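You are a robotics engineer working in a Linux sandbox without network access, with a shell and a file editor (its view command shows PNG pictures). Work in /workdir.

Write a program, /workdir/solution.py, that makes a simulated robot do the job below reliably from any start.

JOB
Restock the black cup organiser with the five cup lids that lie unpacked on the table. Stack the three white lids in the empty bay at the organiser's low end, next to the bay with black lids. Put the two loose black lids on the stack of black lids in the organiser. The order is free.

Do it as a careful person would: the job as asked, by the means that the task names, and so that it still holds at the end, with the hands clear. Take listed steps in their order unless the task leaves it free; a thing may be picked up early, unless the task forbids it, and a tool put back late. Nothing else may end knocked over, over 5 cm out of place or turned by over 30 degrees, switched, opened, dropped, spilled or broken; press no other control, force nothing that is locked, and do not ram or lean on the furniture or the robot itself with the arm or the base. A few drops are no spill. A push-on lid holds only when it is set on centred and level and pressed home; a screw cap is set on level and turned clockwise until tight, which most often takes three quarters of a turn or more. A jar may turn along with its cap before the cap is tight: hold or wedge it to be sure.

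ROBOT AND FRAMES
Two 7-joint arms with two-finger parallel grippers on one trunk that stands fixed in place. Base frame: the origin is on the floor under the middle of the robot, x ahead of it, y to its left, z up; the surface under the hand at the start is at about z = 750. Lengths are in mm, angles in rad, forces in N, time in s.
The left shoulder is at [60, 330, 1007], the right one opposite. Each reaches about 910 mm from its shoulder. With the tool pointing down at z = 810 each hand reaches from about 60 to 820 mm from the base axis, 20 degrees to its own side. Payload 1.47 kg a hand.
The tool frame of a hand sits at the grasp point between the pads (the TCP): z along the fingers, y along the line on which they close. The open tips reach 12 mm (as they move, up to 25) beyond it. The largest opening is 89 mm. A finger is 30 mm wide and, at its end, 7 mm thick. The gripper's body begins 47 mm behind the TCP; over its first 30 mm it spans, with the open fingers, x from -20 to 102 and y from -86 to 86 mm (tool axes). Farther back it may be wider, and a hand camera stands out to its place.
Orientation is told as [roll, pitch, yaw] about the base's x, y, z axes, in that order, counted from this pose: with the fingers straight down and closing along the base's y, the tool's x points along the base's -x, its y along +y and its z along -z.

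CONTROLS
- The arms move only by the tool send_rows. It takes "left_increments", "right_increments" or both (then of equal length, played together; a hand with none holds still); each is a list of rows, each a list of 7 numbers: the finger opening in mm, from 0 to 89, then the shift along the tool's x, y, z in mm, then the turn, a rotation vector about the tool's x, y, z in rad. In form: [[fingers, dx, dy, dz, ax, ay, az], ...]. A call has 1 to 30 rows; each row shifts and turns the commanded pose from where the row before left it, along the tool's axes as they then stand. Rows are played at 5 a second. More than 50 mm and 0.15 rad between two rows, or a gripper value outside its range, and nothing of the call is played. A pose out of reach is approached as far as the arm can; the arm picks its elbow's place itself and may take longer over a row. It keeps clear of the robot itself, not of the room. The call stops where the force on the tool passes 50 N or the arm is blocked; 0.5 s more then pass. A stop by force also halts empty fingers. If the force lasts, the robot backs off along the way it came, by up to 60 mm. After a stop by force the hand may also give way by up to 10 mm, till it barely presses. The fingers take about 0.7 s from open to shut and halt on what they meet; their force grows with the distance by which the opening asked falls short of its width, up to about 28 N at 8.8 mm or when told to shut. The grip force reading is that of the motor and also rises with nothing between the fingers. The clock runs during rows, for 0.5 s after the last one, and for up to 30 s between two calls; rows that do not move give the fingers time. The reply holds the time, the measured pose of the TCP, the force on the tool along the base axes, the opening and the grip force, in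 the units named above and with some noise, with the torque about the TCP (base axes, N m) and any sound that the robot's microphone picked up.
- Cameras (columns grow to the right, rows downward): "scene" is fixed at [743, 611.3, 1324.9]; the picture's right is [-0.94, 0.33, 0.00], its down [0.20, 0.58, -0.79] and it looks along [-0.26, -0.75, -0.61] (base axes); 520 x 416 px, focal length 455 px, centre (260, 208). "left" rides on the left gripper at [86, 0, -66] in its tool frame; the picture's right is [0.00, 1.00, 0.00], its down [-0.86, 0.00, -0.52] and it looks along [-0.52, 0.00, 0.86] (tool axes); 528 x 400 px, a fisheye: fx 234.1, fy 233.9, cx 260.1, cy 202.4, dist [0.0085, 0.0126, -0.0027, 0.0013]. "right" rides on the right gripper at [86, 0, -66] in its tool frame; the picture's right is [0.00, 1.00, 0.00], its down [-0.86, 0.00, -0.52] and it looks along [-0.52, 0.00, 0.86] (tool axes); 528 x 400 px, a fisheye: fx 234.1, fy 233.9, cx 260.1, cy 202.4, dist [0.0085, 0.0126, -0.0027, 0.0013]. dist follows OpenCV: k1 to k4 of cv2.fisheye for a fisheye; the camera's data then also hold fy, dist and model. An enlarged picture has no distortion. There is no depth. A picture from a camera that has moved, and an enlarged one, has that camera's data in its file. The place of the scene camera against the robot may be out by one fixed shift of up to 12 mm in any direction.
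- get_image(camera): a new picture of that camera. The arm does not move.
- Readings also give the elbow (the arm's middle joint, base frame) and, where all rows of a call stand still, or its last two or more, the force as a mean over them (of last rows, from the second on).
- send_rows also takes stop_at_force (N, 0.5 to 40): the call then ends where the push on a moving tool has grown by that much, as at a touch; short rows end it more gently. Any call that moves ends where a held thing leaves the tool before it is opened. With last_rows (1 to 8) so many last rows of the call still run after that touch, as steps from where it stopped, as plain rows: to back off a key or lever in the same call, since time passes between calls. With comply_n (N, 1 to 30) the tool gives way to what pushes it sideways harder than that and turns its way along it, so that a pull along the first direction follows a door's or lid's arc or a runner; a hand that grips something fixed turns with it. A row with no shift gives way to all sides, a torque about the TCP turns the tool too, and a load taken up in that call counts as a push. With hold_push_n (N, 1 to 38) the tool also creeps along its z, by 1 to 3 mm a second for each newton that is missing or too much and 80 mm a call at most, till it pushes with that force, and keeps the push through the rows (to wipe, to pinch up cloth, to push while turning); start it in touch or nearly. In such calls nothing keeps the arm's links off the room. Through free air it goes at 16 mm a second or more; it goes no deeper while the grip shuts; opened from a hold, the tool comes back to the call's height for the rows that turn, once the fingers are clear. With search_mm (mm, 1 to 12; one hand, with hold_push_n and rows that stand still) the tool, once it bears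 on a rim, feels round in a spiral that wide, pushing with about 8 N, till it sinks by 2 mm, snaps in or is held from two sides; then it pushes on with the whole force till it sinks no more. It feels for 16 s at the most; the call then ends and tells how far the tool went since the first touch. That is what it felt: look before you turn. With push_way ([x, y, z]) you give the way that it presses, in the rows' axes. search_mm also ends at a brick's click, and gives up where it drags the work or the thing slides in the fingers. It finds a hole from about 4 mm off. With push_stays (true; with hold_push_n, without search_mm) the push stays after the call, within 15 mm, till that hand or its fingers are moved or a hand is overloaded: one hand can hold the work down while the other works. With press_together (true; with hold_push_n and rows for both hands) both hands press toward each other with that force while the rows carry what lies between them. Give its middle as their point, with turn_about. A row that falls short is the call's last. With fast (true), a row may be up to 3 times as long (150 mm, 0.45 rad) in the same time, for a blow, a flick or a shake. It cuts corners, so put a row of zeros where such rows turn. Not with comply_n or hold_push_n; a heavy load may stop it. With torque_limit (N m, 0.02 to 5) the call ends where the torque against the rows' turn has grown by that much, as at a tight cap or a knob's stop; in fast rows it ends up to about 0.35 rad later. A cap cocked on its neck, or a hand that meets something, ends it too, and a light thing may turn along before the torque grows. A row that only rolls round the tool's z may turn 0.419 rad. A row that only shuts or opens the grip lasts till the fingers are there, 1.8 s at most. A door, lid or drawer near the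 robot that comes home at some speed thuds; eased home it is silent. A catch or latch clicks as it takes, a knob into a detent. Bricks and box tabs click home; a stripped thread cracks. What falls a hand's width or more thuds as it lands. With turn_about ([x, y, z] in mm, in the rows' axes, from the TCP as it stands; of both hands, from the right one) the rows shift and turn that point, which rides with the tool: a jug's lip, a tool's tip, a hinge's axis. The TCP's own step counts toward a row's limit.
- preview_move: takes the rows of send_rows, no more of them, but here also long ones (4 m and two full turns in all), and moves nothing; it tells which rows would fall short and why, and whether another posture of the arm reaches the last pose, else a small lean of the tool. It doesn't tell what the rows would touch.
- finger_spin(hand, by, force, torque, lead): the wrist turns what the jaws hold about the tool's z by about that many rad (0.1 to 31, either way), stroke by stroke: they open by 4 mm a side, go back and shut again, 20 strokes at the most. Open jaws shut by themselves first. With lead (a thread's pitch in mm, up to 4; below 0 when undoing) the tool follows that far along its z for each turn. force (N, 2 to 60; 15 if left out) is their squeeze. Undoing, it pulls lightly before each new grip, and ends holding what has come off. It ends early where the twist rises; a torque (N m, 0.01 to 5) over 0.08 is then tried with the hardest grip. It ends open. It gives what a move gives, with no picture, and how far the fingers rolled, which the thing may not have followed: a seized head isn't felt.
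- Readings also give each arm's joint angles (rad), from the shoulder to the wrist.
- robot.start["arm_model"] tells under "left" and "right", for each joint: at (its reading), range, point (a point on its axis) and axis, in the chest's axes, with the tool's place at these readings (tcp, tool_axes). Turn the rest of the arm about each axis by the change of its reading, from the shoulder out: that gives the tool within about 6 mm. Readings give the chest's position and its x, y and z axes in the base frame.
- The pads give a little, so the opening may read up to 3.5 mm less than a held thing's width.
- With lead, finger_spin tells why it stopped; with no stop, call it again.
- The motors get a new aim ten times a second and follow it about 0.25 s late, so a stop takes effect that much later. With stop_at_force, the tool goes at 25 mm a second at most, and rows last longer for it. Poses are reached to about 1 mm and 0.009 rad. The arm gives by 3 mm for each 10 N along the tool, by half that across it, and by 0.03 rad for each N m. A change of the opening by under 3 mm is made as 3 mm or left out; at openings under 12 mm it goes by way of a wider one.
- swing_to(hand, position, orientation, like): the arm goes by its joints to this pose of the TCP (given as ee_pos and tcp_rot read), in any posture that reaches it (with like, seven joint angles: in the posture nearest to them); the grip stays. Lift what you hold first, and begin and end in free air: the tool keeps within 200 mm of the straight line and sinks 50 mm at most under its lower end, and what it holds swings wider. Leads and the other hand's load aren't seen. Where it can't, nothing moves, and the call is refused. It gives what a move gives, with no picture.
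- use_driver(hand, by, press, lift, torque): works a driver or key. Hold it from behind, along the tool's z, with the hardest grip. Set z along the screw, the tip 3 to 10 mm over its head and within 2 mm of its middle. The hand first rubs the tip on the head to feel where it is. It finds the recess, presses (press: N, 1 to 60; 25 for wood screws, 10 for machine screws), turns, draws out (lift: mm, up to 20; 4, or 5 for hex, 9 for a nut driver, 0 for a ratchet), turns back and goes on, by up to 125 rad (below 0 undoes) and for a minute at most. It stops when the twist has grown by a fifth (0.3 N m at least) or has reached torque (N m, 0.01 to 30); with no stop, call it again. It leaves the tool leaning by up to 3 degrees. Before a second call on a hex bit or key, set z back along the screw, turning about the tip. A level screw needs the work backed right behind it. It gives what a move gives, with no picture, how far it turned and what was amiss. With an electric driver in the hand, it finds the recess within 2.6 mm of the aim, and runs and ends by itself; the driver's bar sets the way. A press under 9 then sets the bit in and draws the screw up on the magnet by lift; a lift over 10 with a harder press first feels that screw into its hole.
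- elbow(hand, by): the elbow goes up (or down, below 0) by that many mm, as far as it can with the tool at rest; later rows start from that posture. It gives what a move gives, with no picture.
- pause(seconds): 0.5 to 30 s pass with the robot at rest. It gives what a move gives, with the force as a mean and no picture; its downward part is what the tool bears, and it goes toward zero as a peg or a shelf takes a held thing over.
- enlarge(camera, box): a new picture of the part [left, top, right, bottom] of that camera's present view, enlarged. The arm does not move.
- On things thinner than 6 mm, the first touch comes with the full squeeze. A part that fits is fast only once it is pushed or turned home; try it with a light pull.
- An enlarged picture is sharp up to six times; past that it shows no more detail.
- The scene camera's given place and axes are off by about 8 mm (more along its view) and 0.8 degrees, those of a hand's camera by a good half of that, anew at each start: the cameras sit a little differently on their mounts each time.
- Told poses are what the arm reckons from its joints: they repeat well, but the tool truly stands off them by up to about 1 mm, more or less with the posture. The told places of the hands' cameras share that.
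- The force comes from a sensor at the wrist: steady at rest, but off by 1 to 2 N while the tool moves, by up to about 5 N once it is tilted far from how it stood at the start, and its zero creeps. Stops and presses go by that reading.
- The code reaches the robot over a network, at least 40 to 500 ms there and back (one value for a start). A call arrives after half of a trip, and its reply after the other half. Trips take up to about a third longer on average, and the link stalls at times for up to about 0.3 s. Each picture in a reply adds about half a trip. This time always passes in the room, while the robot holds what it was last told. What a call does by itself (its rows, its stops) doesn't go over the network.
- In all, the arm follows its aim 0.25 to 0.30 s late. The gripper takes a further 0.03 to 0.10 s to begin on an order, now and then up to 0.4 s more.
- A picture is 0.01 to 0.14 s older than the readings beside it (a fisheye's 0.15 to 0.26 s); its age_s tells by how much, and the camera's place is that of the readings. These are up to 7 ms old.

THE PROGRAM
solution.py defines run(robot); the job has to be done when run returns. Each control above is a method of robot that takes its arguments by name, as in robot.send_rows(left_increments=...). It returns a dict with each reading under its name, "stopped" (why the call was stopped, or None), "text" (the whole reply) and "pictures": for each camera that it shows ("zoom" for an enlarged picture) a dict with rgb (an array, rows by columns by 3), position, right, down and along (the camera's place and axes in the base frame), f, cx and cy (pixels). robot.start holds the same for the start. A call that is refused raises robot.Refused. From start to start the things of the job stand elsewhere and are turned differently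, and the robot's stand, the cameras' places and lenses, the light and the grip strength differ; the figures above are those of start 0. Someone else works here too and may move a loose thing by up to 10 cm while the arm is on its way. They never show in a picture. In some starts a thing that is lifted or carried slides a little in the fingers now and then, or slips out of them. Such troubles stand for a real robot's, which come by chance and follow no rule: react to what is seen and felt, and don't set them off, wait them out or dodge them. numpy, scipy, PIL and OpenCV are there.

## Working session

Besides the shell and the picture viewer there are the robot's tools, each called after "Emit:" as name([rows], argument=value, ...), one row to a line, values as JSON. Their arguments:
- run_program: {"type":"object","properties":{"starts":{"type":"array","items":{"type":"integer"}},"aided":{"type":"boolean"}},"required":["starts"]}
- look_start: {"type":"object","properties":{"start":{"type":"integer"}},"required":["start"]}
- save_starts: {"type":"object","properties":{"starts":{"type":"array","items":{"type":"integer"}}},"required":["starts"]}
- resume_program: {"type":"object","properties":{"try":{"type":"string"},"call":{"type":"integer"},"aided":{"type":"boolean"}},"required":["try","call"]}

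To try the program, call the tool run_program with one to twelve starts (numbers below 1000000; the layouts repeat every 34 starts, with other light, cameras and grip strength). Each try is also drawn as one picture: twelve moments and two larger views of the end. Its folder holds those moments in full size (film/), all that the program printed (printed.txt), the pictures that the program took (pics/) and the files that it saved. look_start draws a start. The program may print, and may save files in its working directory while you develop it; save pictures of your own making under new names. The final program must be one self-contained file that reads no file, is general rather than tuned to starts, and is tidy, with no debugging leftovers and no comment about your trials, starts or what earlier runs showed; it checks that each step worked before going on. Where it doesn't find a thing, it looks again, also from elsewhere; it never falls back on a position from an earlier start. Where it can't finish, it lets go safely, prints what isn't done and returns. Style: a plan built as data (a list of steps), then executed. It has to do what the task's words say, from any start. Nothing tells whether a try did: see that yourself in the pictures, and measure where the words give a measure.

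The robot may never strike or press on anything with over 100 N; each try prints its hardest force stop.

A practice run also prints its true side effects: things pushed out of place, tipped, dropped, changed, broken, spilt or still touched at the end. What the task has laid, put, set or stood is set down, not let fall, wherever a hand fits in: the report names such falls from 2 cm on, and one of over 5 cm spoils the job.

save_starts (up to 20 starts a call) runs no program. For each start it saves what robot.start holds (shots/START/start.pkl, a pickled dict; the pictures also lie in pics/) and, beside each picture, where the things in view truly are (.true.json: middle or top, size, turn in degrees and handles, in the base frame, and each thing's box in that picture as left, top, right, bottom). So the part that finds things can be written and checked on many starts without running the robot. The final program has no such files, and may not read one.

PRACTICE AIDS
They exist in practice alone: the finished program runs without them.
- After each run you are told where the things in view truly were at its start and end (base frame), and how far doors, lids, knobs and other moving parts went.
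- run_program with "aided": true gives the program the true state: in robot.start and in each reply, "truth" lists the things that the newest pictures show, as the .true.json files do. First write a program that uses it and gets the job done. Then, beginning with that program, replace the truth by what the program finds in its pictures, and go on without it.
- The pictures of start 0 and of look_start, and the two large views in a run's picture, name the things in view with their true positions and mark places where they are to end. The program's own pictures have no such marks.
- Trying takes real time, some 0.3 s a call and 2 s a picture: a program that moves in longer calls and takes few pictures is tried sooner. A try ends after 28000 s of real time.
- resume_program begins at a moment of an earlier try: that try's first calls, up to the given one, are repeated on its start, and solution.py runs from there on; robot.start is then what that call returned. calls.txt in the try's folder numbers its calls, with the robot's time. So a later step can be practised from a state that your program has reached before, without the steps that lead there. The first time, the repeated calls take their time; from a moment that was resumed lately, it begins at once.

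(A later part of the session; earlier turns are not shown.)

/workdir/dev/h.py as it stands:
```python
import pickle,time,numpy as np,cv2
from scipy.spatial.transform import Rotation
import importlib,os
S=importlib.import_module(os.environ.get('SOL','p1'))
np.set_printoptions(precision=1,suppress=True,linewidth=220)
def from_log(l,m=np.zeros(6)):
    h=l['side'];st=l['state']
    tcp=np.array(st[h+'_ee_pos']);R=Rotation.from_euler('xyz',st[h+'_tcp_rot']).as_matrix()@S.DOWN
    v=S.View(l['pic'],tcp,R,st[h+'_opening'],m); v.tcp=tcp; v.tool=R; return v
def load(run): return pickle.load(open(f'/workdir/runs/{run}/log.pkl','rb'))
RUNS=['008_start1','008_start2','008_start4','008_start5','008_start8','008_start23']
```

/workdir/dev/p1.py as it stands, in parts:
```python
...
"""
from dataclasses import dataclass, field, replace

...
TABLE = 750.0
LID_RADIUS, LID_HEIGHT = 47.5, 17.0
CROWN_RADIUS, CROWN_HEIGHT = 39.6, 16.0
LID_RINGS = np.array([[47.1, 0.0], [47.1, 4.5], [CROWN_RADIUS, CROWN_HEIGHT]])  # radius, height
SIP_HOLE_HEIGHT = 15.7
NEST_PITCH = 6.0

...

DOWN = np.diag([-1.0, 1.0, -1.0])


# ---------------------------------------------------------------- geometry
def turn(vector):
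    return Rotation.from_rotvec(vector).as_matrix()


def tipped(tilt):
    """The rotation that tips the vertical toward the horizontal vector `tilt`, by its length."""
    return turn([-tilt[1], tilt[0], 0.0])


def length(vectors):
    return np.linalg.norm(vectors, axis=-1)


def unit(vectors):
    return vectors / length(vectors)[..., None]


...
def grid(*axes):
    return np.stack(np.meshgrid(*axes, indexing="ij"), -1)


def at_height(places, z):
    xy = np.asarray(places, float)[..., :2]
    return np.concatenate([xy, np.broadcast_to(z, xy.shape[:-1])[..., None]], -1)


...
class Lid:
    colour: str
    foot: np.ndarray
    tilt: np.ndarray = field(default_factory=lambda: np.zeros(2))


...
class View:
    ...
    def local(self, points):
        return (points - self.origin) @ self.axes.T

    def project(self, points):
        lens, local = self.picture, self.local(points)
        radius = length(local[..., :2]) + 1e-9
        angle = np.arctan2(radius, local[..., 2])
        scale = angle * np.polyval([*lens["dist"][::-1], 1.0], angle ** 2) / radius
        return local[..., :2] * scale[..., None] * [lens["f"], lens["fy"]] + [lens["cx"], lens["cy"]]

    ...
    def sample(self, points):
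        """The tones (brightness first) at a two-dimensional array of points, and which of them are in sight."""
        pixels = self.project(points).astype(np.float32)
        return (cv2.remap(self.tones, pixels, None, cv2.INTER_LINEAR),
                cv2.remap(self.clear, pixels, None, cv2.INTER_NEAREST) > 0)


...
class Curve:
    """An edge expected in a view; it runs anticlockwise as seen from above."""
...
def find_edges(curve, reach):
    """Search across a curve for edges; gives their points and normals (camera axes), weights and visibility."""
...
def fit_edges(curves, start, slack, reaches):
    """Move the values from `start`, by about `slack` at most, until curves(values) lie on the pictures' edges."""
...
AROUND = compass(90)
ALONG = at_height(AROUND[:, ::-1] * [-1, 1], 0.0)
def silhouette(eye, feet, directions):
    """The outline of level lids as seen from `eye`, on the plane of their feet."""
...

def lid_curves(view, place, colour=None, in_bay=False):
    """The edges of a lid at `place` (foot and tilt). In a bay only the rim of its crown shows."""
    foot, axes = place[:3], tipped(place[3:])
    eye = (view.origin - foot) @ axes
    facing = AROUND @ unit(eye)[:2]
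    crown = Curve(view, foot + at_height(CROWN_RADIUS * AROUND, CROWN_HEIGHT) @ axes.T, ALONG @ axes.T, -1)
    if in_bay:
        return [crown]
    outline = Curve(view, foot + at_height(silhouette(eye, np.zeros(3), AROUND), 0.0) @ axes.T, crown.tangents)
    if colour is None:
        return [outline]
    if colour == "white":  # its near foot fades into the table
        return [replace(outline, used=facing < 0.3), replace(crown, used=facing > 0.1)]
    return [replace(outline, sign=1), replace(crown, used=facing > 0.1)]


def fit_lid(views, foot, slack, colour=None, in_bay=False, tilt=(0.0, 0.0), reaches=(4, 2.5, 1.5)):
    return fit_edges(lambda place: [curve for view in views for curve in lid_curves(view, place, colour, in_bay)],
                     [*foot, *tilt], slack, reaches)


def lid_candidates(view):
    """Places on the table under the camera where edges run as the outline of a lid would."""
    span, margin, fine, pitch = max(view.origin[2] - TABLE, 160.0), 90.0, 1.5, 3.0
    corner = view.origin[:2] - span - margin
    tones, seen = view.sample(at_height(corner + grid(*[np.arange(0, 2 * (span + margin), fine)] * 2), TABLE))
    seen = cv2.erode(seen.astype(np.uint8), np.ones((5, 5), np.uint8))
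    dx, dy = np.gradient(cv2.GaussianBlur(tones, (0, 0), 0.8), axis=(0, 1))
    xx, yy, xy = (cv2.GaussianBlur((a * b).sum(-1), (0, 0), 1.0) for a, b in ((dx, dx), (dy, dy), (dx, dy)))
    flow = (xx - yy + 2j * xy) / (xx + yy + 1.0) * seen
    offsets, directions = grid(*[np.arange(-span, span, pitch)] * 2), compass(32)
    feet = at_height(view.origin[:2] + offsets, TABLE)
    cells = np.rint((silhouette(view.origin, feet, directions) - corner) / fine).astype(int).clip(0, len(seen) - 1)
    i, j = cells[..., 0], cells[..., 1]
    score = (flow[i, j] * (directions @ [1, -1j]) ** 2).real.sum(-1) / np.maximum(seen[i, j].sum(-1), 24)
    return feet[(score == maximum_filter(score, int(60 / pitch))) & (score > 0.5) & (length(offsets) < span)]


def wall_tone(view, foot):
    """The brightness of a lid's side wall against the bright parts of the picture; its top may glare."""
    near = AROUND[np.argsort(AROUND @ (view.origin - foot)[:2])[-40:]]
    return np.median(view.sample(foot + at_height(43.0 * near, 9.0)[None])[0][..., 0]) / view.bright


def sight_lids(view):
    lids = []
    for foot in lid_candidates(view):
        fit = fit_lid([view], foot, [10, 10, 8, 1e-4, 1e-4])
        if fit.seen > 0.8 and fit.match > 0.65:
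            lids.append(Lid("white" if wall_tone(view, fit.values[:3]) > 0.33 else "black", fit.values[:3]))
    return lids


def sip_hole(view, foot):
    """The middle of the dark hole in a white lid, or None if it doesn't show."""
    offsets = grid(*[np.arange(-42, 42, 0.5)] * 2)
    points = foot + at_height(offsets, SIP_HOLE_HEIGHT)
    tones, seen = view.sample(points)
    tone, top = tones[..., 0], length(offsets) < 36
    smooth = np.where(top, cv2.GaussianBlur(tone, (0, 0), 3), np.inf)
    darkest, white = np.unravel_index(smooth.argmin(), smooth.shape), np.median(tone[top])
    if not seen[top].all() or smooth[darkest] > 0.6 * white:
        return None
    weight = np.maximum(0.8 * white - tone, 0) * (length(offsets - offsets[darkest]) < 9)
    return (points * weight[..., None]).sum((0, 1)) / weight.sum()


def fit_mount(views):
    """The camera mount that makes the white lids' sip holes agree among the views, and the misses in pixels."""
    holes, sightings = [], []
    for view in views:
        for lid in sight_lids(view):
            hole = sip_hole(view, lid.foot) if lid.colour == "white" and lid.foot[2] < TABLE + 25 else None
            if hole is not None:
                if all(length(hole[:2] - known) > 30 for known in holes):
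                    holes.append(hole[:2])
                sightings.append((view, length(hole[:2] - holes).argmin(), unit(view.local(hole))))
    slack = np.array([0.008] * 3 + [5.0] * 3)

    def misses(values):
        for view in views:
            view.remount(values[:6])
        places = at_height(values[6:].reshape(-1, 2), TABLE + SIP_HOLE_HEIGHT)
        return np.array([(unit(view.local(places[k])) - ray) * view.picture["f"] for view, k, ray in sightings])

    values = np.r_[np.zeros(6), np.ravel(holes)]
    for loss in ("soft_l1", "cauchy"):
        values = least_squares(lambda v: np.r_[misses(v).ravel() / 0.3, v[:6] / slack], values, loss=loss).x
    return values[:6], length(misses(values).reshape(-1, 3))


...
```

View /workdir/dev/m1.png

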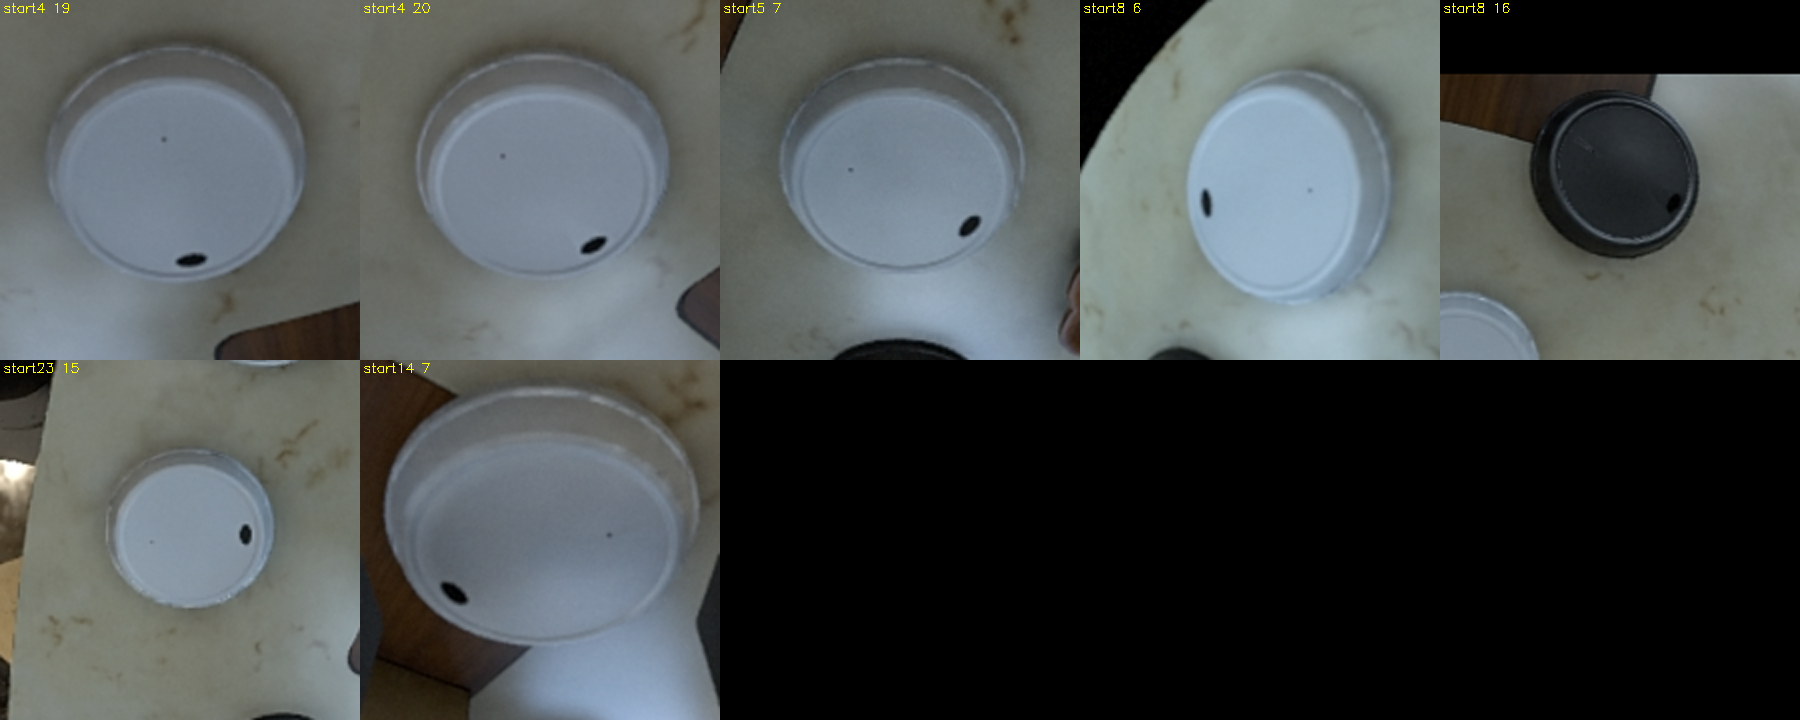

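```bash
cd /workdir/dev; cat > t11.py <<'E'
from h import *
M={k:v[:6] for k,v in pickle.load(open('hole_mounts.pkl','rb')).items()}; M0=pickle.load(open('true_mounts.pkl','rb'))
for k in (('007_start14','right'),('007_start0','right'),('007_start0','left')): M[k]=M0[k]
E={'white':[],'black':[]}
def vent(v,foot,sip):
    away=S.unit((foot-sip)[:2]); off=S.grid(*[np.arange(-9,9,.3)]*2)
    P=S.at_height(sip[:2]+48*away+off,sip[2]); t=v.sample(P)[0][...,0]
    d=cv2.GaussianBlur(t,(0,0),8)-cv2.GaussianBlur(t,(0,0),2)
    k=np.unravel_index(d.argmax(),d.shape)
    return P[k],d[k]/d.std(),d[k]
for run in RUNS+['007_start14']:
  L=load(run)
  for l in L:
    if l['tag'] in('hover','low'):
      v=from_log(l,M[run,l['side']])
      c=min([t['centre'] for t in l['truth'] if t['name']=='cup lid'],key=lambda c:np.hypot(c[0]-v.tcp[0],c[1]-v.tcp[1])); c=np.array([c[0],c[1],750.])
      c0=min(S.lid_candidates(v),key=lambda x:S.length(x-c))
      col='white' if S.wall_tone(v,c0)>.3 else 'black'
      f=S.fit_lid([v],c0,[10,10,1e-3,1e-4,1e-4],col)
      g=S.fit_lid([v],c0,[10,10,5,.1,.1],col)
      R=S.turn([0,0,l['state'][l['side']+'_tcp_rot'][2]])
      x=''
      e=np.zeros(2)
      if col=='white':
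        sip=S.sip_hole(v,f.values[:3]); p,snr,d=vent(v,f.values[:3],sip)
        cc=sip+29.8*S.unit(p-sip); e=((cc-c)@R)[:2]; x=(e,round(S.length(p-sip),1),round(snr,1),round(d,1))
      print(run[4:],l['side'][0],l['tag'],col,'|',(f.values[:3]-c)@R,'%.2f'%f.match,'|',(g.values[:3]-c)@R,g.values[3:]@R[:2,:2]*57,'%.2f'%g.match,*x)
      E[col].append(np.r_[(f.values[:3]-c)@R,(g.values[:3]-c)@R,g.values[3:]@R[:2,:2]*57,e])
for k in E: print(k,np.mean(E[k],0),np.std(E[k],0))
E
python t11.py
```

```text
start1 l hover white | [-1.1 -0.5  0. ] 0.80 | [-0.3 -0.6  0.1] [-1.8  0.5] 0.93 [-0.2 -0.4] 49.9 8.3 9.8
start1 l hover white | [-0.4 -0.5  0. ] 0.67 | [ 0.6 -0.6 -0.1] [-2.4  0.2] 0.93 [ 0.3 -0.4] 50.1 8.7 12.5
start1 l hover black | [ 0.2 -0.6 -0. ] 0.68 | [-0.1 -0.6  0. ] [ 3.  -2.5] 0.78
start1 r hover white | [ 0.2  0.1 -0. ] 0.80 | [-0.3  0.1 -0.5] [ 1.6 -0.3] 0.84 [0.6 0.2] 49.7 9.5 11.8
start1 r hover black | [ 0.6 -0.  -0. ] 0.71 | [ 0.5 -0.   0.3] [3.2 0.2] 0.75
start2 l hover white | [-1.1 -1.  -0. ] 0.76 | [-0.6 -1.1 -1.5] [0.4 1. ] 0.83 [-0.4 -1.4] 49.7 10.9 18.3
start2 l hover white | [-1.7 -0.8  0. ] 0.74 | [-0.6 -0.9 -0.5] [-2.5  0.3] 0.93 [-1.  -0.8] 50.1 9.4 7.3
start2 l hover black | [-0.  -1.6  0. ] 0.71 | [-0.7 -1.5 -0.6] [ 4.5 -0.6] 0.78
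start2 r hover white | [-0.2 -0.4  0. ] 0.80 | [ 0.  -0.4  0.7] [-1.5 -0.5] 0.96 [ 0.3 -0.4] 50.2 7.5 5.5
start2 r hover black | [-0.  -0.4  0. ] 0.72 | [-0.2 -0.3  0.4] [3.9 3.4] 0.73
start4 l hover white | [-0.8 -0.8  0. ] 0.80 | [-0.1 -0.8 -0.2] [-1.7  0.3] 0.94 [-0.3 -1. ] 49.5 7.9 11.4
start4 l hover white | [-0.9 -0.7  0. ] 0.68 | [-0.5 -0.7  0.5] [-1.6  0.2] 0.95 [-0.3 -0.6] 50.1 8.0 10.0
start4 l hover black | [ 0.2 -1.1 -0. ] 0.69 | [-0.3 -1.1  0.4] [ 2.7 -0.4] 0.85
start4 r hover white | [-0.3 -0.3 -0. ] 0.79 | [-0.8 -0.4 -0.2] [1.1 0.5] 0.82 [ 0.5 -0. ] 50.1 10.5 16.5
start4 r hover black | [ 0.5 -0.6 -0. ] 0.74 | [ 0.3 -0.5  0.4] [3.5 0.8] 0.78
start5 l hover white | [-0.8 -0.2 -0. ] 0.75 | [-0.9 -1.1 -3.2] [2.4 2.6] 0.79 [-0.1 -0.4] 49.8 10.5 15.2
start5 l hover white | [-0.3 -0.1  0. ] 0.84 | [ 0.2 -0.2 -0.4] [-1.   0.7] 0.87 [ 0.2 -0.3] 49.7 10.3 16.8
start5 l hover black | [ 0.5 -0.2 -0. ] 0.71 | [-0.1 -0.  -0.6] [ 4.  -0.6] 0.73
start5 r hover white | [-0.9 -0.1  0. ] 0.79 | [-0.5  0.   0.3] [-1.6  0. ] 0.95 [-0.1 -0.2] 49.7 8.3 9.2
start5 r hover black | [-0.5  0.3 -0. ] 0.71 | [-0.7  0.4 -0. ] [3.  3.4] 0.83
start8 l hover white | [-0.5 -0.6  0. ] 0.95 | [ 0.3 -0.6 -0.6] [-2.   0.8] 0.97 [-0.  -0.7] 49.6 8.6 10.1
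start8 l hover white | [-0.3 -0.7  0. ] 0.80 | [ 0.5 -0.7 -0.1] [-2.2  0.5] 0.98 [ 0.5 -0.8] 49.9 8.4 10.0
start8 l hover black | [ 0.8 -0.6 -0. ] 0.99 | [ 1.  -0.6 -0.4] [-0.1 -0.1] 0.99
start8 r hover white | [ 0.5 -1.2  0. ] 0.85 | [-0.5 -1.4 -0.4] [ 2.  -0.1] 0.77 [ 0.6 -1. ] 50.0 11.0 23.5
start8 r hover black | [ 0.6 -0.5 -0. ] 0.75 | [ 0.4 -0.5 -1.3] [3.2 3.3] 0.69
start23 l hover white | [-0.9 -0.3  0. ] 0.84 | [ 0.2 -0.5 -0.8] [-2.1  0.7] 0.90 [-0.4 -0.5] 49.5 8.8 9.1
start23 l hover white | [-0.2  0.   0. ] 0.84 | [ 0.7 -0.1 -0.8] [-2.   0.9] 0.94 [ 0.2 -0.2] 49.3 8.4 8.4
start23 l hover black | [ 1.  -0.2 -0. ] 0.98 | [ 1.2 -0.2 -0.4] [ 0.1 -0.4] 0.98
start23 r hover white | [ 0.1 -0.6 -0. ] 0.80 | [ 0.6 -0.4 -0.6] [-0.6 -0.7] 0.83 [ 0.3 -0.3] 49.6 11.4 21.4
start23 r hover black | [ 0.5 -0.2 -0. ] 0.80 | [0.6 0.2 0.3] [2. 2.] 0.78
start14 l hover white | [-0.3  0.2  0. ] 0.88 | [ 0.3  0.2 -0.2] [-2.1  0.6] 0.98 [0.3 0.4] 49.7 9.5 11.8
start14 l low white | [-0.5  0.  -0. ] 0.67 | [ 0.2 -0.2 -0.5] [-0.9  0.8] 0.75 [0.4 0.3] 49.5 10.2 14.6
start14 l hover white | [-0.3  0.2  0. ] 0.96 | [ 0.5  0.3 -0.6] [-2.   0.2] 0.97 [0.1 0.3] 49.8 10.0 13.7
start14 l low white | [-0.1  0.1  0. ] 0.72 | [ 0.8  0.2 -0.2] [-1.5 -0.2] 0.88 [0.6 0.2] 49.7 10.3 15.2
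start14 l hover white | [-0.3  0.   0. ] 0.89 | [ 0.6  0.1 -0.6] [-2.1  0.4] 0.97 [ 0.4 -0.1] 49.6 9.9 10.2
start14 l low white | [-0.2  0.   0. ] 0.53 | [ 0.9  0.  -0.4] [-1.8  0.2] 0.86 [0.6 0. ] 49.9 8.7 11.0
start14 l hover black | [ 0.   0.9 -0. ] 0.79 | [0.1 1.4 0.4] [1.7 3.8] 0.74
start14 l low black | [ 0.1  0.4 -0. ] 0.74 | [0.5 1.4 0.1] [1.3 3.5] 0.58
start14 r hover black | [-0.5 -0.1 -0. ] 0.43 | [-0.4 -0.4 -1.5] [3.6 4.5] 0.72
start14 r low black | [ 0.2 -0.4 -0. ] 0.27 | [ 0.8 -0.8 -1.5] [2.2 3.3] 0.50
start14 r hover black | [ 0.  -0.5  0. ] 0.75 | [-0.4 -0.5 -0.2] [4.6 1.9] 0.68
start14 r low black | [ 0.8 -0.3  0. ] 0.58 | [ 0.2 -0.4  0.1] [2.7 1.7] 0.58
white [-0.5 -0.3  0.   0.1 -0.4 -0.4 -1.1  0.4  0.1 -0.3] [0.5 0.4 0.  0.5 0.5 0.7 1.4 0.6 0.4 0.5]
black [ 0.3 -0.3 -0.   0.1 -0.2 -0.2  2.7  1.5  0.   0. ] [0.4 0.5 0.  0.5 0.7 0.6 1.3 2.  0.  0. ]
```

```bash
cd /workdir/dev; cat > t13.py <<'E'
from h import *
from dataclasses import replace
M={k:v[:6] for k,v in pickle.load(open('hole_mounts.pkl','rb')).items()}; M0=pickle.load(open('true_mounts.pkl','rb'))
for k in (('007_start14','right'),('007_start0','right'),('007_start0','left')): M[k]=M0[k]
rows={}
def prof(key,v,c,curve):
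    e=S.find_edges(curve,2.5); miss=((e[0]-v.local(curve.points))*e[1]).sum(1)
    a0=np.arctan2(*(v.origin-c)[1::-1]); k=int(round(a0/(2*np.pi)*90)); miss=np.where(e[2]>.3,miss,np.nan); miss=np.roll(miss,-k)
    rows.setdefault(key,[]).append((miss+np.roll(miss[::-1],1))[:45]/2)
for run in RUNS+['007_start14']:
  L=load(run)
  for l in L:
    v=from_log(l,M[run,l['side']])
    if l['tag'] in('hover','low'):
      c=min([t['centre'] for t in l['truth'] if t['name']=='cup lid'],key=lambda c:np.hypot(c[0]-v.tcp[0],c[1]-v.tcp[1])); c=np.array([c[0],c[1],750.])
      col='white' if S.wall_tone(v,c)>.3 else 'black'
      o=S.lid_curves(v,np.r_[c,0,0])[0]; cr=S.lid_curves(v,np.r_[c,0,0],in_bay=True)[0]
      prof((col,'outline'),v,c,o); prof((col,'outline+'),v,c,replace(o,sign=1)); prof((col,'outline-'),v,c,replace(o,sign=-1)); prof((col,'crown'),v,c,cr)
    if l['tag']=='org':
      c=np.array(max([t['centre'] for t in l['truth'] if t['name']=='cup lid'],key=lambda c:c[2]))-[0,0,8]
      if np.hypot(*(c-v.tcp)[:2])<40: prof(('bay','black'),v,c,S.lid_curves(v,np.r_[c,0,0],in_bay=True)[0])
    if l['tag'] in('after','check') and l['side']=='left':
      c=np.array(max([t['centre'] for t in l['truth'] if t['name']=='cup lid' and np.hypot(t['centre'][0]-v.tcp[0],t['centre'][1]-v.tcp[1])<70],key=lambda c:c[2]))-[0,0,8]
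      prof(('bay','white'),v,c,S.lid_curves(v,np.r_[c,0,0],in_bay=True)[0])
import warnings; warnings.simplefilter('ignore')
for k,r in sorted(rows.items()):
    r=np.array(r).reshape(len(r),15,3).transpose(1,0,2).reshape(15,-1); print(k,'\n  med',np.nanmedian(r,1),'\n  sd ',np.nanstd(r,1),'ok',np.isfinite(r).mean().round(2))
E
python t13.py
```

```text
('bay', 'black') 
  med [-1.7 -1.6 -1.6 -1.3 -1.2 -1.2 -1.1 -0.9 -0.   0.2  0.1 -0.   0.  -0.1  0.1] 
  sd  [0.4 0.5 0.5 0.5 0.5 0.4 0.5 0.6 1.3 0.7 0.6 0.5 0.4 0.2 0.4] ok 1.0
('bay', 'white') 
  med [-0.   0.  -0.1  0.1  0.   0.1  0.   0.   0.4  1.   1.   0.9  0.8  0.8  0.8] 
  sd  [0.4 0.3 0.2 0.2 0.1 0.1 0.1 0.1 0.7 0.4 0.2 0.2 0.2 0.2 0.3] ok 1.0
('black', 'crown') 
  med [-1.7 -1.6 -1.3 -1.  -0.9 -1.1 -1.1 -1.1 -1.2 -1.1 -1.5 -2.6 -2.9 -3.1 -3.3] 
  sd  [0.7 0.5 0.6 0.7 0.5 0.4 0.5 0.7 0.4 0.6 0.9 0.8 0.9 1.1 1.1] ok 0.88
('black', 'outline') 
  med [ 0.  -0.  -0.1 -0.3 -0.2 -0.2 -0.2 -0.2 -0.  -0.2 -0.1  0.  -0.5 -0.5 -0.4] 
  sd  [0.4 0.3 0.3 0.4 0.4 0.2 0.2 0.2 0.4 0.4 0.6 0.7 0.7 0.7 0.7] ok 0.99
('black', 'outline+') 
  med [ 0.  -0.  -0.1 -0.2 -0.3 -0.2 -0.2 -0.1 -0.  -0.1 -0.1  0.  -0.5 -0.4 -0.4] 
  sd  [0.4 0.3 0.3 0.5 0.6 0.4 0.3 0.2 0.4 0.4 0.6 0.8 0.8 0.8 0.8] ok 0.98
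('black', 'outline-') 
  med [-2.4 -2.2 -2.2 -2.2 -2.  -1.8 -1.9 -1.7 -1.6 -2.9 -2.1 -2.8 -3.2 -3.4 -3.5] 
  sd  [0.4 0.4 0.3 0.4 0.4 0.5 0.7 0.2 1.  0.9 0.9 1.2 1.  1.3 1.2] ok 0.59
('white', 'crown') 
  med [0.5 0.4 0.5 0.4 0.4 0.4 0.4 0.3 0.9 0.6 0.4 0.3 0.2 0.3 0.4] 
  sd  [0.5 0.5 0.4 0.4 0.3 0.3 0.4 0.7 0.8 0.5 0.3 0.6 0.8 1.  1.4] ok 1.0
('white', 'outline') 
  med [-1.9 -1.8 -1.5 -1.  -0.4 -0.3 -0.2 -0.2 -0.1 -0.2 -0.   0.4  0.2  0.2  0. ] 
  sd  [0.6 0.5 0.5 0.5 0.4 0.3 0.3 0.3 0.4 0.4 0.4 0.5 0.6 0.8 0.8] ok 0.99
('white', 'outline+') 
  med [ 0.2  0.3 -1.1 -2.5 -2.6 -2.4 -2.1 -0.3  0.2 -0.3  0.  -2.  -1.8 -1.8 -1.7] 
  sd  [1.5 1.8 2.  1.9 1.2 0.8 1.1 1.7 1.9 1.3 1.5 1.3 1.  0.4 0.6] ok 0.82
('white', 'outline-') 
  med [-1.9 -1.8 -1.5 -1.1 -0.5 -0.3 -0.2 -0.3 -0.1 -0.4 -0.   0.4  0.2  0.3  0.4] 
  sd  [0.5 0.5 0.5 0.5 0.4 0.3 0.2 0.3 0.5 0.5 0.4 0.6 0.9 1.  1.2] ok 0.98
```

```bash
cd /workdir/dev; python - <<'E'
s=open('p1.py').read()
s=s.replace('''CROWN_RADIUS, CROWN_HEIGHT = 39.6, 16.0
LID_RINGS = np.array([[47.1, 0.0], [47.1, 4.5], [CROWN_RADIUS, CROWN_HEIGHT]])  # radius, height
SIP_HOLE_HEIGHT = 15.7
''','''LID_RINGS = np.array([[47.0, 0.0], [47.0, 4.5], [39.6, 16.0]])  # radius and height of what forms the outline
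CROWN_RING = {"white": (40.0, 16.3), "black": (38.6, 17.1)}  # where the rounded top edge turns bright
SIP_HOLE_RADIUS, SIP_HOLE_HEIGHT = 29.8, 15.7
''')
a=s.index('def lid_curves'); b=s.index('def lid_candidates')
s=s[:a]+'''def lid_curves(view, place, colour, in_bay):
    """The edges of a lid at `place` (foot and tilt). In the organiser only the top edge of its crown shows."""
    foot, axes = place[:3], tipped(place[3:])
    radius, height = CROWN_RING[colour]
    crown = Curve(view, foot + at_height(radius * AROUND, height) @ axes.T, ALONG @ axes.T, -1)
    if in_bay:
        return [crown]
    eye = (view.origin - foot) @ axes
    facing = AROUND @ unit(eye)[:2]
    outline = Curve(view, foot + at_height(silhouette(eye, np.zeros(3), AROUND), 0.0) @ axes.T, crown.tangents)
    if colour == "white":  # its near foot fades into the table
        outline.used = facing < 0.35
    return [outline, replace(crown, used=facing > 0.1)]


def fit_lid(views, lid, slack, in_bay=False, reaches=(4, 2.5, 1.5)):
    """Fit a lid to the views; `slack` tells how unsure its place, its height and its tilt are."""
    def curves(place):
        return [curve for view in views for curve in lid_curves(view, place, lid.colour, in_bay)]
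    fit = fit_edges(curves, [*lid.foot, *lid.tilt], np.array(slack)[[0, 0, 1, 2, 2]], reaches)
    return Lid(lid.colour, fit.values[:3], fit.values[3:], fit.match * min(1.0, fit.seen / 0.8))


'''+s[b:]
a=s.index('def sight_lids'); b=s.index('def sip_hole')
s=s[:a]+s[b:]
a=s.index('def fit_mount')
s=s[:a]+'''def sight_lids(view):
    """The lids that lie on the table under the camera."""
    lids = []
    for foot in lid_candidates(view):
        lid = fit_lid([view], Lid("white" if wall_tone(view, foot) > 0.3 else "black", foot), (10, 8, FIXED))
        if lid.match > 0.55 and (lid.colour == "black" or sip_hole(view, lid.foot) is not None):
            lids.append(lid)
    return lids


'''+s[a:]
s=s.replace('''    return (points * weight[..., None]).sum((0, 1)) / weight.sum()
''','''    hole = (points * weight[..., None]).sum((0, 1)) / weight.sum()
    return hole if abs(length(hole[:2] - foot[:2]) - SIP_HOLE_RADIUS) < 4 else None
''')
s=s.replace('''    points = foot + at_height(offsets, SIP_HOLE_HEIGHT)
''','''    points = foot + at_height(offsets, SIP_HOLE_HEIGHT)
''')
s=s.replace('''            hole = sip_hole(view, lid.foot) if lid.colour == "white" and lid.foot[2] < TABLE + 25 else None
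            if hole is not None:
''','''            if lid.colour == "white":
                hole = sip_hole(view, lid.foot)
''')
s=s.replace('''    tilt: np.ndarray = field(default_factory=lambda: np.zeros(2))
''','''    tilt: tuple = (0.0, 0.0)
    match: float = 0.0  # how well it fitted the pictures, from 0 to 1
''').replace('from dataclasses import dataclass, field, replace','from dataclasses import dataclass, replace')
s=s.replace('''DOWN = np.diag([-1.0, 1.0, -1.0])
''','''DOWN = np.diag([-1.0, 1.0, -1.0])
FIXED = 1e-4  # the slack of a value that a fit is to leave as it is
''')
open('p1.py','w').write(s)
E
cat > t11.py <<'E'
from h import *
M={k:v[:6] for k,v in pickle.load(open('hole_mounts.pkl','rb')).items()}; M0=pickle.load(open('true_mounts.pkl','rb'))
for k in (('007_start14','right'),('007_start0','right'),('007_start0','left')): M[k]=M0[k]
E={}; fp=[]; ms=[]
for run in RUNS+['007_start14']:
  L=load(run)
  for i,l in enumerate(L):
    v=from_log(l,M[run,l['side']]); R=S.turn([0,0,l['state'][l['side']+'_tcp_rot'][2]])
    T=np.array([[*t['centre'][:2],t['centre'][2]-8.] for t in l['truth'] if t['name']=='cup lid'])
    if l['tag'] in('hover','low','cal','survey'):
      v0=from_log(l) if l['tag'] in('cal','survey') else v
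      lids=S.sight_lids(v0)
      for x in lids:
        if S.length((T-x.foot)[:,:2])[T[:,2]<752].min()>20: fp.append((run[4:],i,x.colour,x.foot.round().tolist(),round(float(x.match),2)))
      for c in T[T[:,2]<752]:
        if S.length((c-v.origin)[:2])>max(v.origin[2]-750,160)-15 or v.sample(S.lid_curves(v,np.r_[c,0,0],'black',False)[0].points[None])[1].mean()<.95: continue
        g=[x.match for x in lids if S.length((x.foot-c)[:2])<20]; ms.append(g[0] if g else 0)
    if l['tag'] in('hover','low'):
      c=T[S.length((T-v.tcp)[:,:2]).argmin()]; lid=min(lids,key=lambda x:S.length(x.foot-c))
      f=S.fit_lid([v],S.Lid(lid.colour,S.at_height(lid.foot,750.)),(10,1e-4,1e-4)); g=S.fit_lid([v],lid,(10,5,.1))
      E.setdefault((l['tag'],lid.colour),[]).append(np.r_[(f.foot-c)@R,f.match*10,(g.foot-c)@R,g.tilt@R[:2,:2]*57])
    if l['tag'] in('held','stage','above'):
      c=T[S.length(T-v.tcp).argmin()]; col='white' if S.wall_tone(v,c)>.3 else 'black'
      for ib in ((False,True) if l['tag']=='above' else (False,)):
        g=S.fit_lid([v],S.Lid(col,c+[1,1,0]),(4,3,.1),ib)
        print(l['tag'],col,ib,(g.foot-c)@R,g.tilt@R[:2,:2]*57,'%.2f'%g.match,[t['tilt'] for t in l['truth'] if t['name']=='cup lid' and t['centre'][2]-8==c[2]][:1],(g.foot-v.tcp-14*v.tool[:,2])@R)
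  for h in('left','right'):
    ls=[l for l in L if l['tag']=='org' and l['side']==h][1:]
    if ls:
      c=np.array(max([t['centre'] for t in ls[0]['truth'] if t['name']=='cup lid'],key=lambda c:c[2]))-[0,0,8]
      g=S.fit_lid([from_log(l,M[run,h]) for l in ls],S.Lid('black',c+[2,2,-3]),(6,10,.1),True,(6,3,1.5)); print('stack',h,g.foot-c,g.tilt*57,'%.2f'%g.match)
for k in E: print(k,len(E[k]),np.mean(E[k],0),np.std(E[k],0))
print(fp); print(np.sort(ms)[:15]*100,len(ms))
E
python t11.py
```

```text
stack left [-0.1  2.1 -2.8] [ 2.2 -4.7] 0.68
stack right [ 1.8 -0.8 -2.7] [-0.7  0.3] 0.84
stack left [ 0.3 -1.9  0.3] [1.6 2.2] 0.88
stack right [ 0.4 -0.4  0.6] [1.5 0.3] 0.75
stack left [ 0.7 -1.4 -0.4] [0.3 1.5] 0.94
stack right [ 0.6 -0.5 -0.1] [ 0.7 -0.1] 0.76
stack left [ 1.6 -0.9 -1.6] [1.  2.2] 0.84
stack right [0.7 0.5 0.1] [-0.  -0.1] 0.75
stack left [ 1.4 -0.3 -1.3] [-0.9  1.6] 0.93
stack right [ 0.4  0.1 -0.4] [-0.6 -0.3] 0.85
stack left [ 1.1 -0.1 -1.5] [-0.5  1.8] 0.86
stack right [ 0.5  0.2 -0.9] [0.3 0. ] 0.90
held white False [ 3.5 -1.6 -3.2] [-2.6 -1.5] 0.54 [0] [  4.5  -1.8 -14.3]
stage white False [ 3.3 -1.  -3.6] [-2.9 -1.6] 0.53 [1] [  4.1  -1.4 -14. ]
above white False [ 1.2  0.3 -1.3] [-4.   2.9] 0.76 [4] [  1.9  -0.8 -11.8]
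above white True [ 1.7  0.2 -2.1] [-3.9  3. ] 0.80 [4] [  2.3  -0.9 -12.6]
held white False [ 1.7 -0.8 -2. ] [-1.2  1.8] 0.70 [0] [  1.3  -0.6 -12.9]
stage white False [ 1.7 -0.4 -1.8] [-1.7  0.5] 0.68 [0] [  1.8  -0.5 -12.4]
above white False [ 1.4  0.1 -0.8] [-3.  2.] 0.76 [3] [  1.   -0.7 -11.4]
above white True [ 1.6  0.1 -1.4] [-2.8  2. ] 0.77 [3] [  1.2  -0.8 -12. ]
held white False [ 1.2  0.7 -1.8] [-2.   0.8] 0.71 [0] [  2.   -0.1 -12.6]
stage white False [ 4.  -2.1 -3.7] [-2.7  0.2] 0.58 [1] [  4.4  -1.7 -14.7]
above white False [ 0.8  0.3 -1. ] [-3.3  2. ] 0.76 [3] [  1.4  -0.3 -12.2]
above white True [ 0.8  0.2 -1.4] [-2.9  1.9] 0.75 [3] [  1.4  -0.4 -12.6]
held black False [ 0.8  1.  -2.3] [0.8 2.5] 0.67 [1] [  0.9   0.8 -12.2]
held black False [-0.2 -0.5 -1.6] [1.  1.3] 0.77 [0] [  0.   -0.  -12.7]
stage black False [-0.2 -1.1 -0.8] [0.9 2.5] 0.84 [0] [ -0.1  -0.9 -12.1]
above black False [ 0.1 -0.4 -1.3] [-1.6 -5.4] 0.68 [10] [  0.3   0.7 -12.9]
above black True [ 3.3  1.  -4.5] [-2.2 -8.3] 0.77 [10] [  3.5   2.1 -16.2]
held black False [-0.3  0.3 -1. ] [0.3 1.8] 0.80 [1] [  0.2  -0.6 -11.3]
stage black False [-0.5 -1.1 -0.3] [0.7 1.7] 0.77 [1] [ -0.   -0.8 -11.1]
above black False [ 0.3  0.4 -1.8] [-1.5 -6.1] 0.68 [10] [  0.3   0.8 -11.7]
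above black True [ 4.   1.5 -5.3] [-2.5 -8.5] 0.84 [10] [  3.9   1.9 -15.2]
('hover', 'white') 21 [-0.1 -0.4  0.   8.9  0.3 -0.4 -0.4 -0.9  0.2] [0.5 0.4 0.  0.7 0.5 0.4 0.7 0.8 0.6]
('hover', 'black') 15 [ 0.3 -0.4  0.   7.8  0.2 -0.4 -0.6  0.6  1.1] [0.5 0.7 0.  1.6 1.2 0.9 2.3 1.3 1.4]
('low', 'white') 3 [ 0.1  0.1  0.   7.9  0.8  0.  -0.4 -1.2  0.3] [0.2 0.1 0.  0.2 0.1 0.2 0.3 0.2 0.5]
('low', 'black') 3 [ 0.1  0.1  0.   6.7 -0.2  0.1 -0.8  1.4  1.8] [0.3 0.3 0.  0.6 0.4 0.5 0.9 0.9 0.3]
[('start5', 13, 'black', [664.0, -28.0, 743.0], 0.68), ('start23', 13, 'black', [653.0, -12.0, 747.0], 0.66), ('start14', 34, 'black', [296.0, -396.0, 765.0], 0.62)]
[55.9 60.2 61.6 61.8 61.9 62.2 65.5 66.  66.3 68.2 69.8 71.  72.  72.2 72.3] 196
```

```bash
cd /workdir/dev; cat >> h.py <<'E'
def overlay(v,curves,centre,half=100,scale=3,curves2=()):
    px=v.project(np.array(centre,float)); x0,y0=int(px[0])-half,int(px[1])-half
    im=cv2.copyMakeBorder(v.picture['rgb'],300,300,300,300,0)[y0+300:y0+300+2*half,x0+300:x0+300+2*half,::-1]
    im=cv2.resize(im,None,fx=scale,fy=scale,interpolation=cv2.INTER_CUBIC).astype(np.float32)
    im=(255*np.clip(im/np.percentile(im,99.5),0,1)**.8).astype(np.uint8)
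    for cs,col in ((curves,(0,0,255)),(curves2,(0,255,0))):
      for c in cs:
        P=v.project(c.points)[np.broadcast_to(c.used,len(c.points))&v.sample(c.points[None])[1][0]][::2]
        for p in P: cv2.circle(im,tuple(((p-[x0,y0]+.5)*scale-.5).round().astype(int).tolist()),1,col,-1)
    return im
def tile(ims,cols,out):
    ims=list(ims)
    while len(ims)%cols: ims.append(np.zeros_like(ims[0]))
    cv2.imwrite(out,np.vstack([np.hstack(ims[i:i+cols]) for i in range(0,len(ims),cols)]))
E
cat > t14.py <<'E'
from h import *
M={k:v[:6] for k,v in pickle.load(open('hole_mounts.pkl','rb')).items()}
run='007_start14';L=load(run);ims=[]
for i in (8,9,10,16,25,26):
    l=L[i]; v=from_log(l,M[run,'left'])
    T=np.array([[*t['centre'][:2],t['centre'][2]-8.5] for t in l['truth'] if t['name']=='cup lid']); c=T[S.length(T-v.tcp).argmin()]
    g=S.fit_lid([v],S.Lid('white',c+[1,1,0]),(4,3,.1))
    ims.append(overlay(v,S.lid_curves(v,np.r_[g.foot,g.tilt],'white',False),c+[0,0,8]))
tile(ims,3,'m1.png')
E
python t14.py
```

```text
(no output)
```

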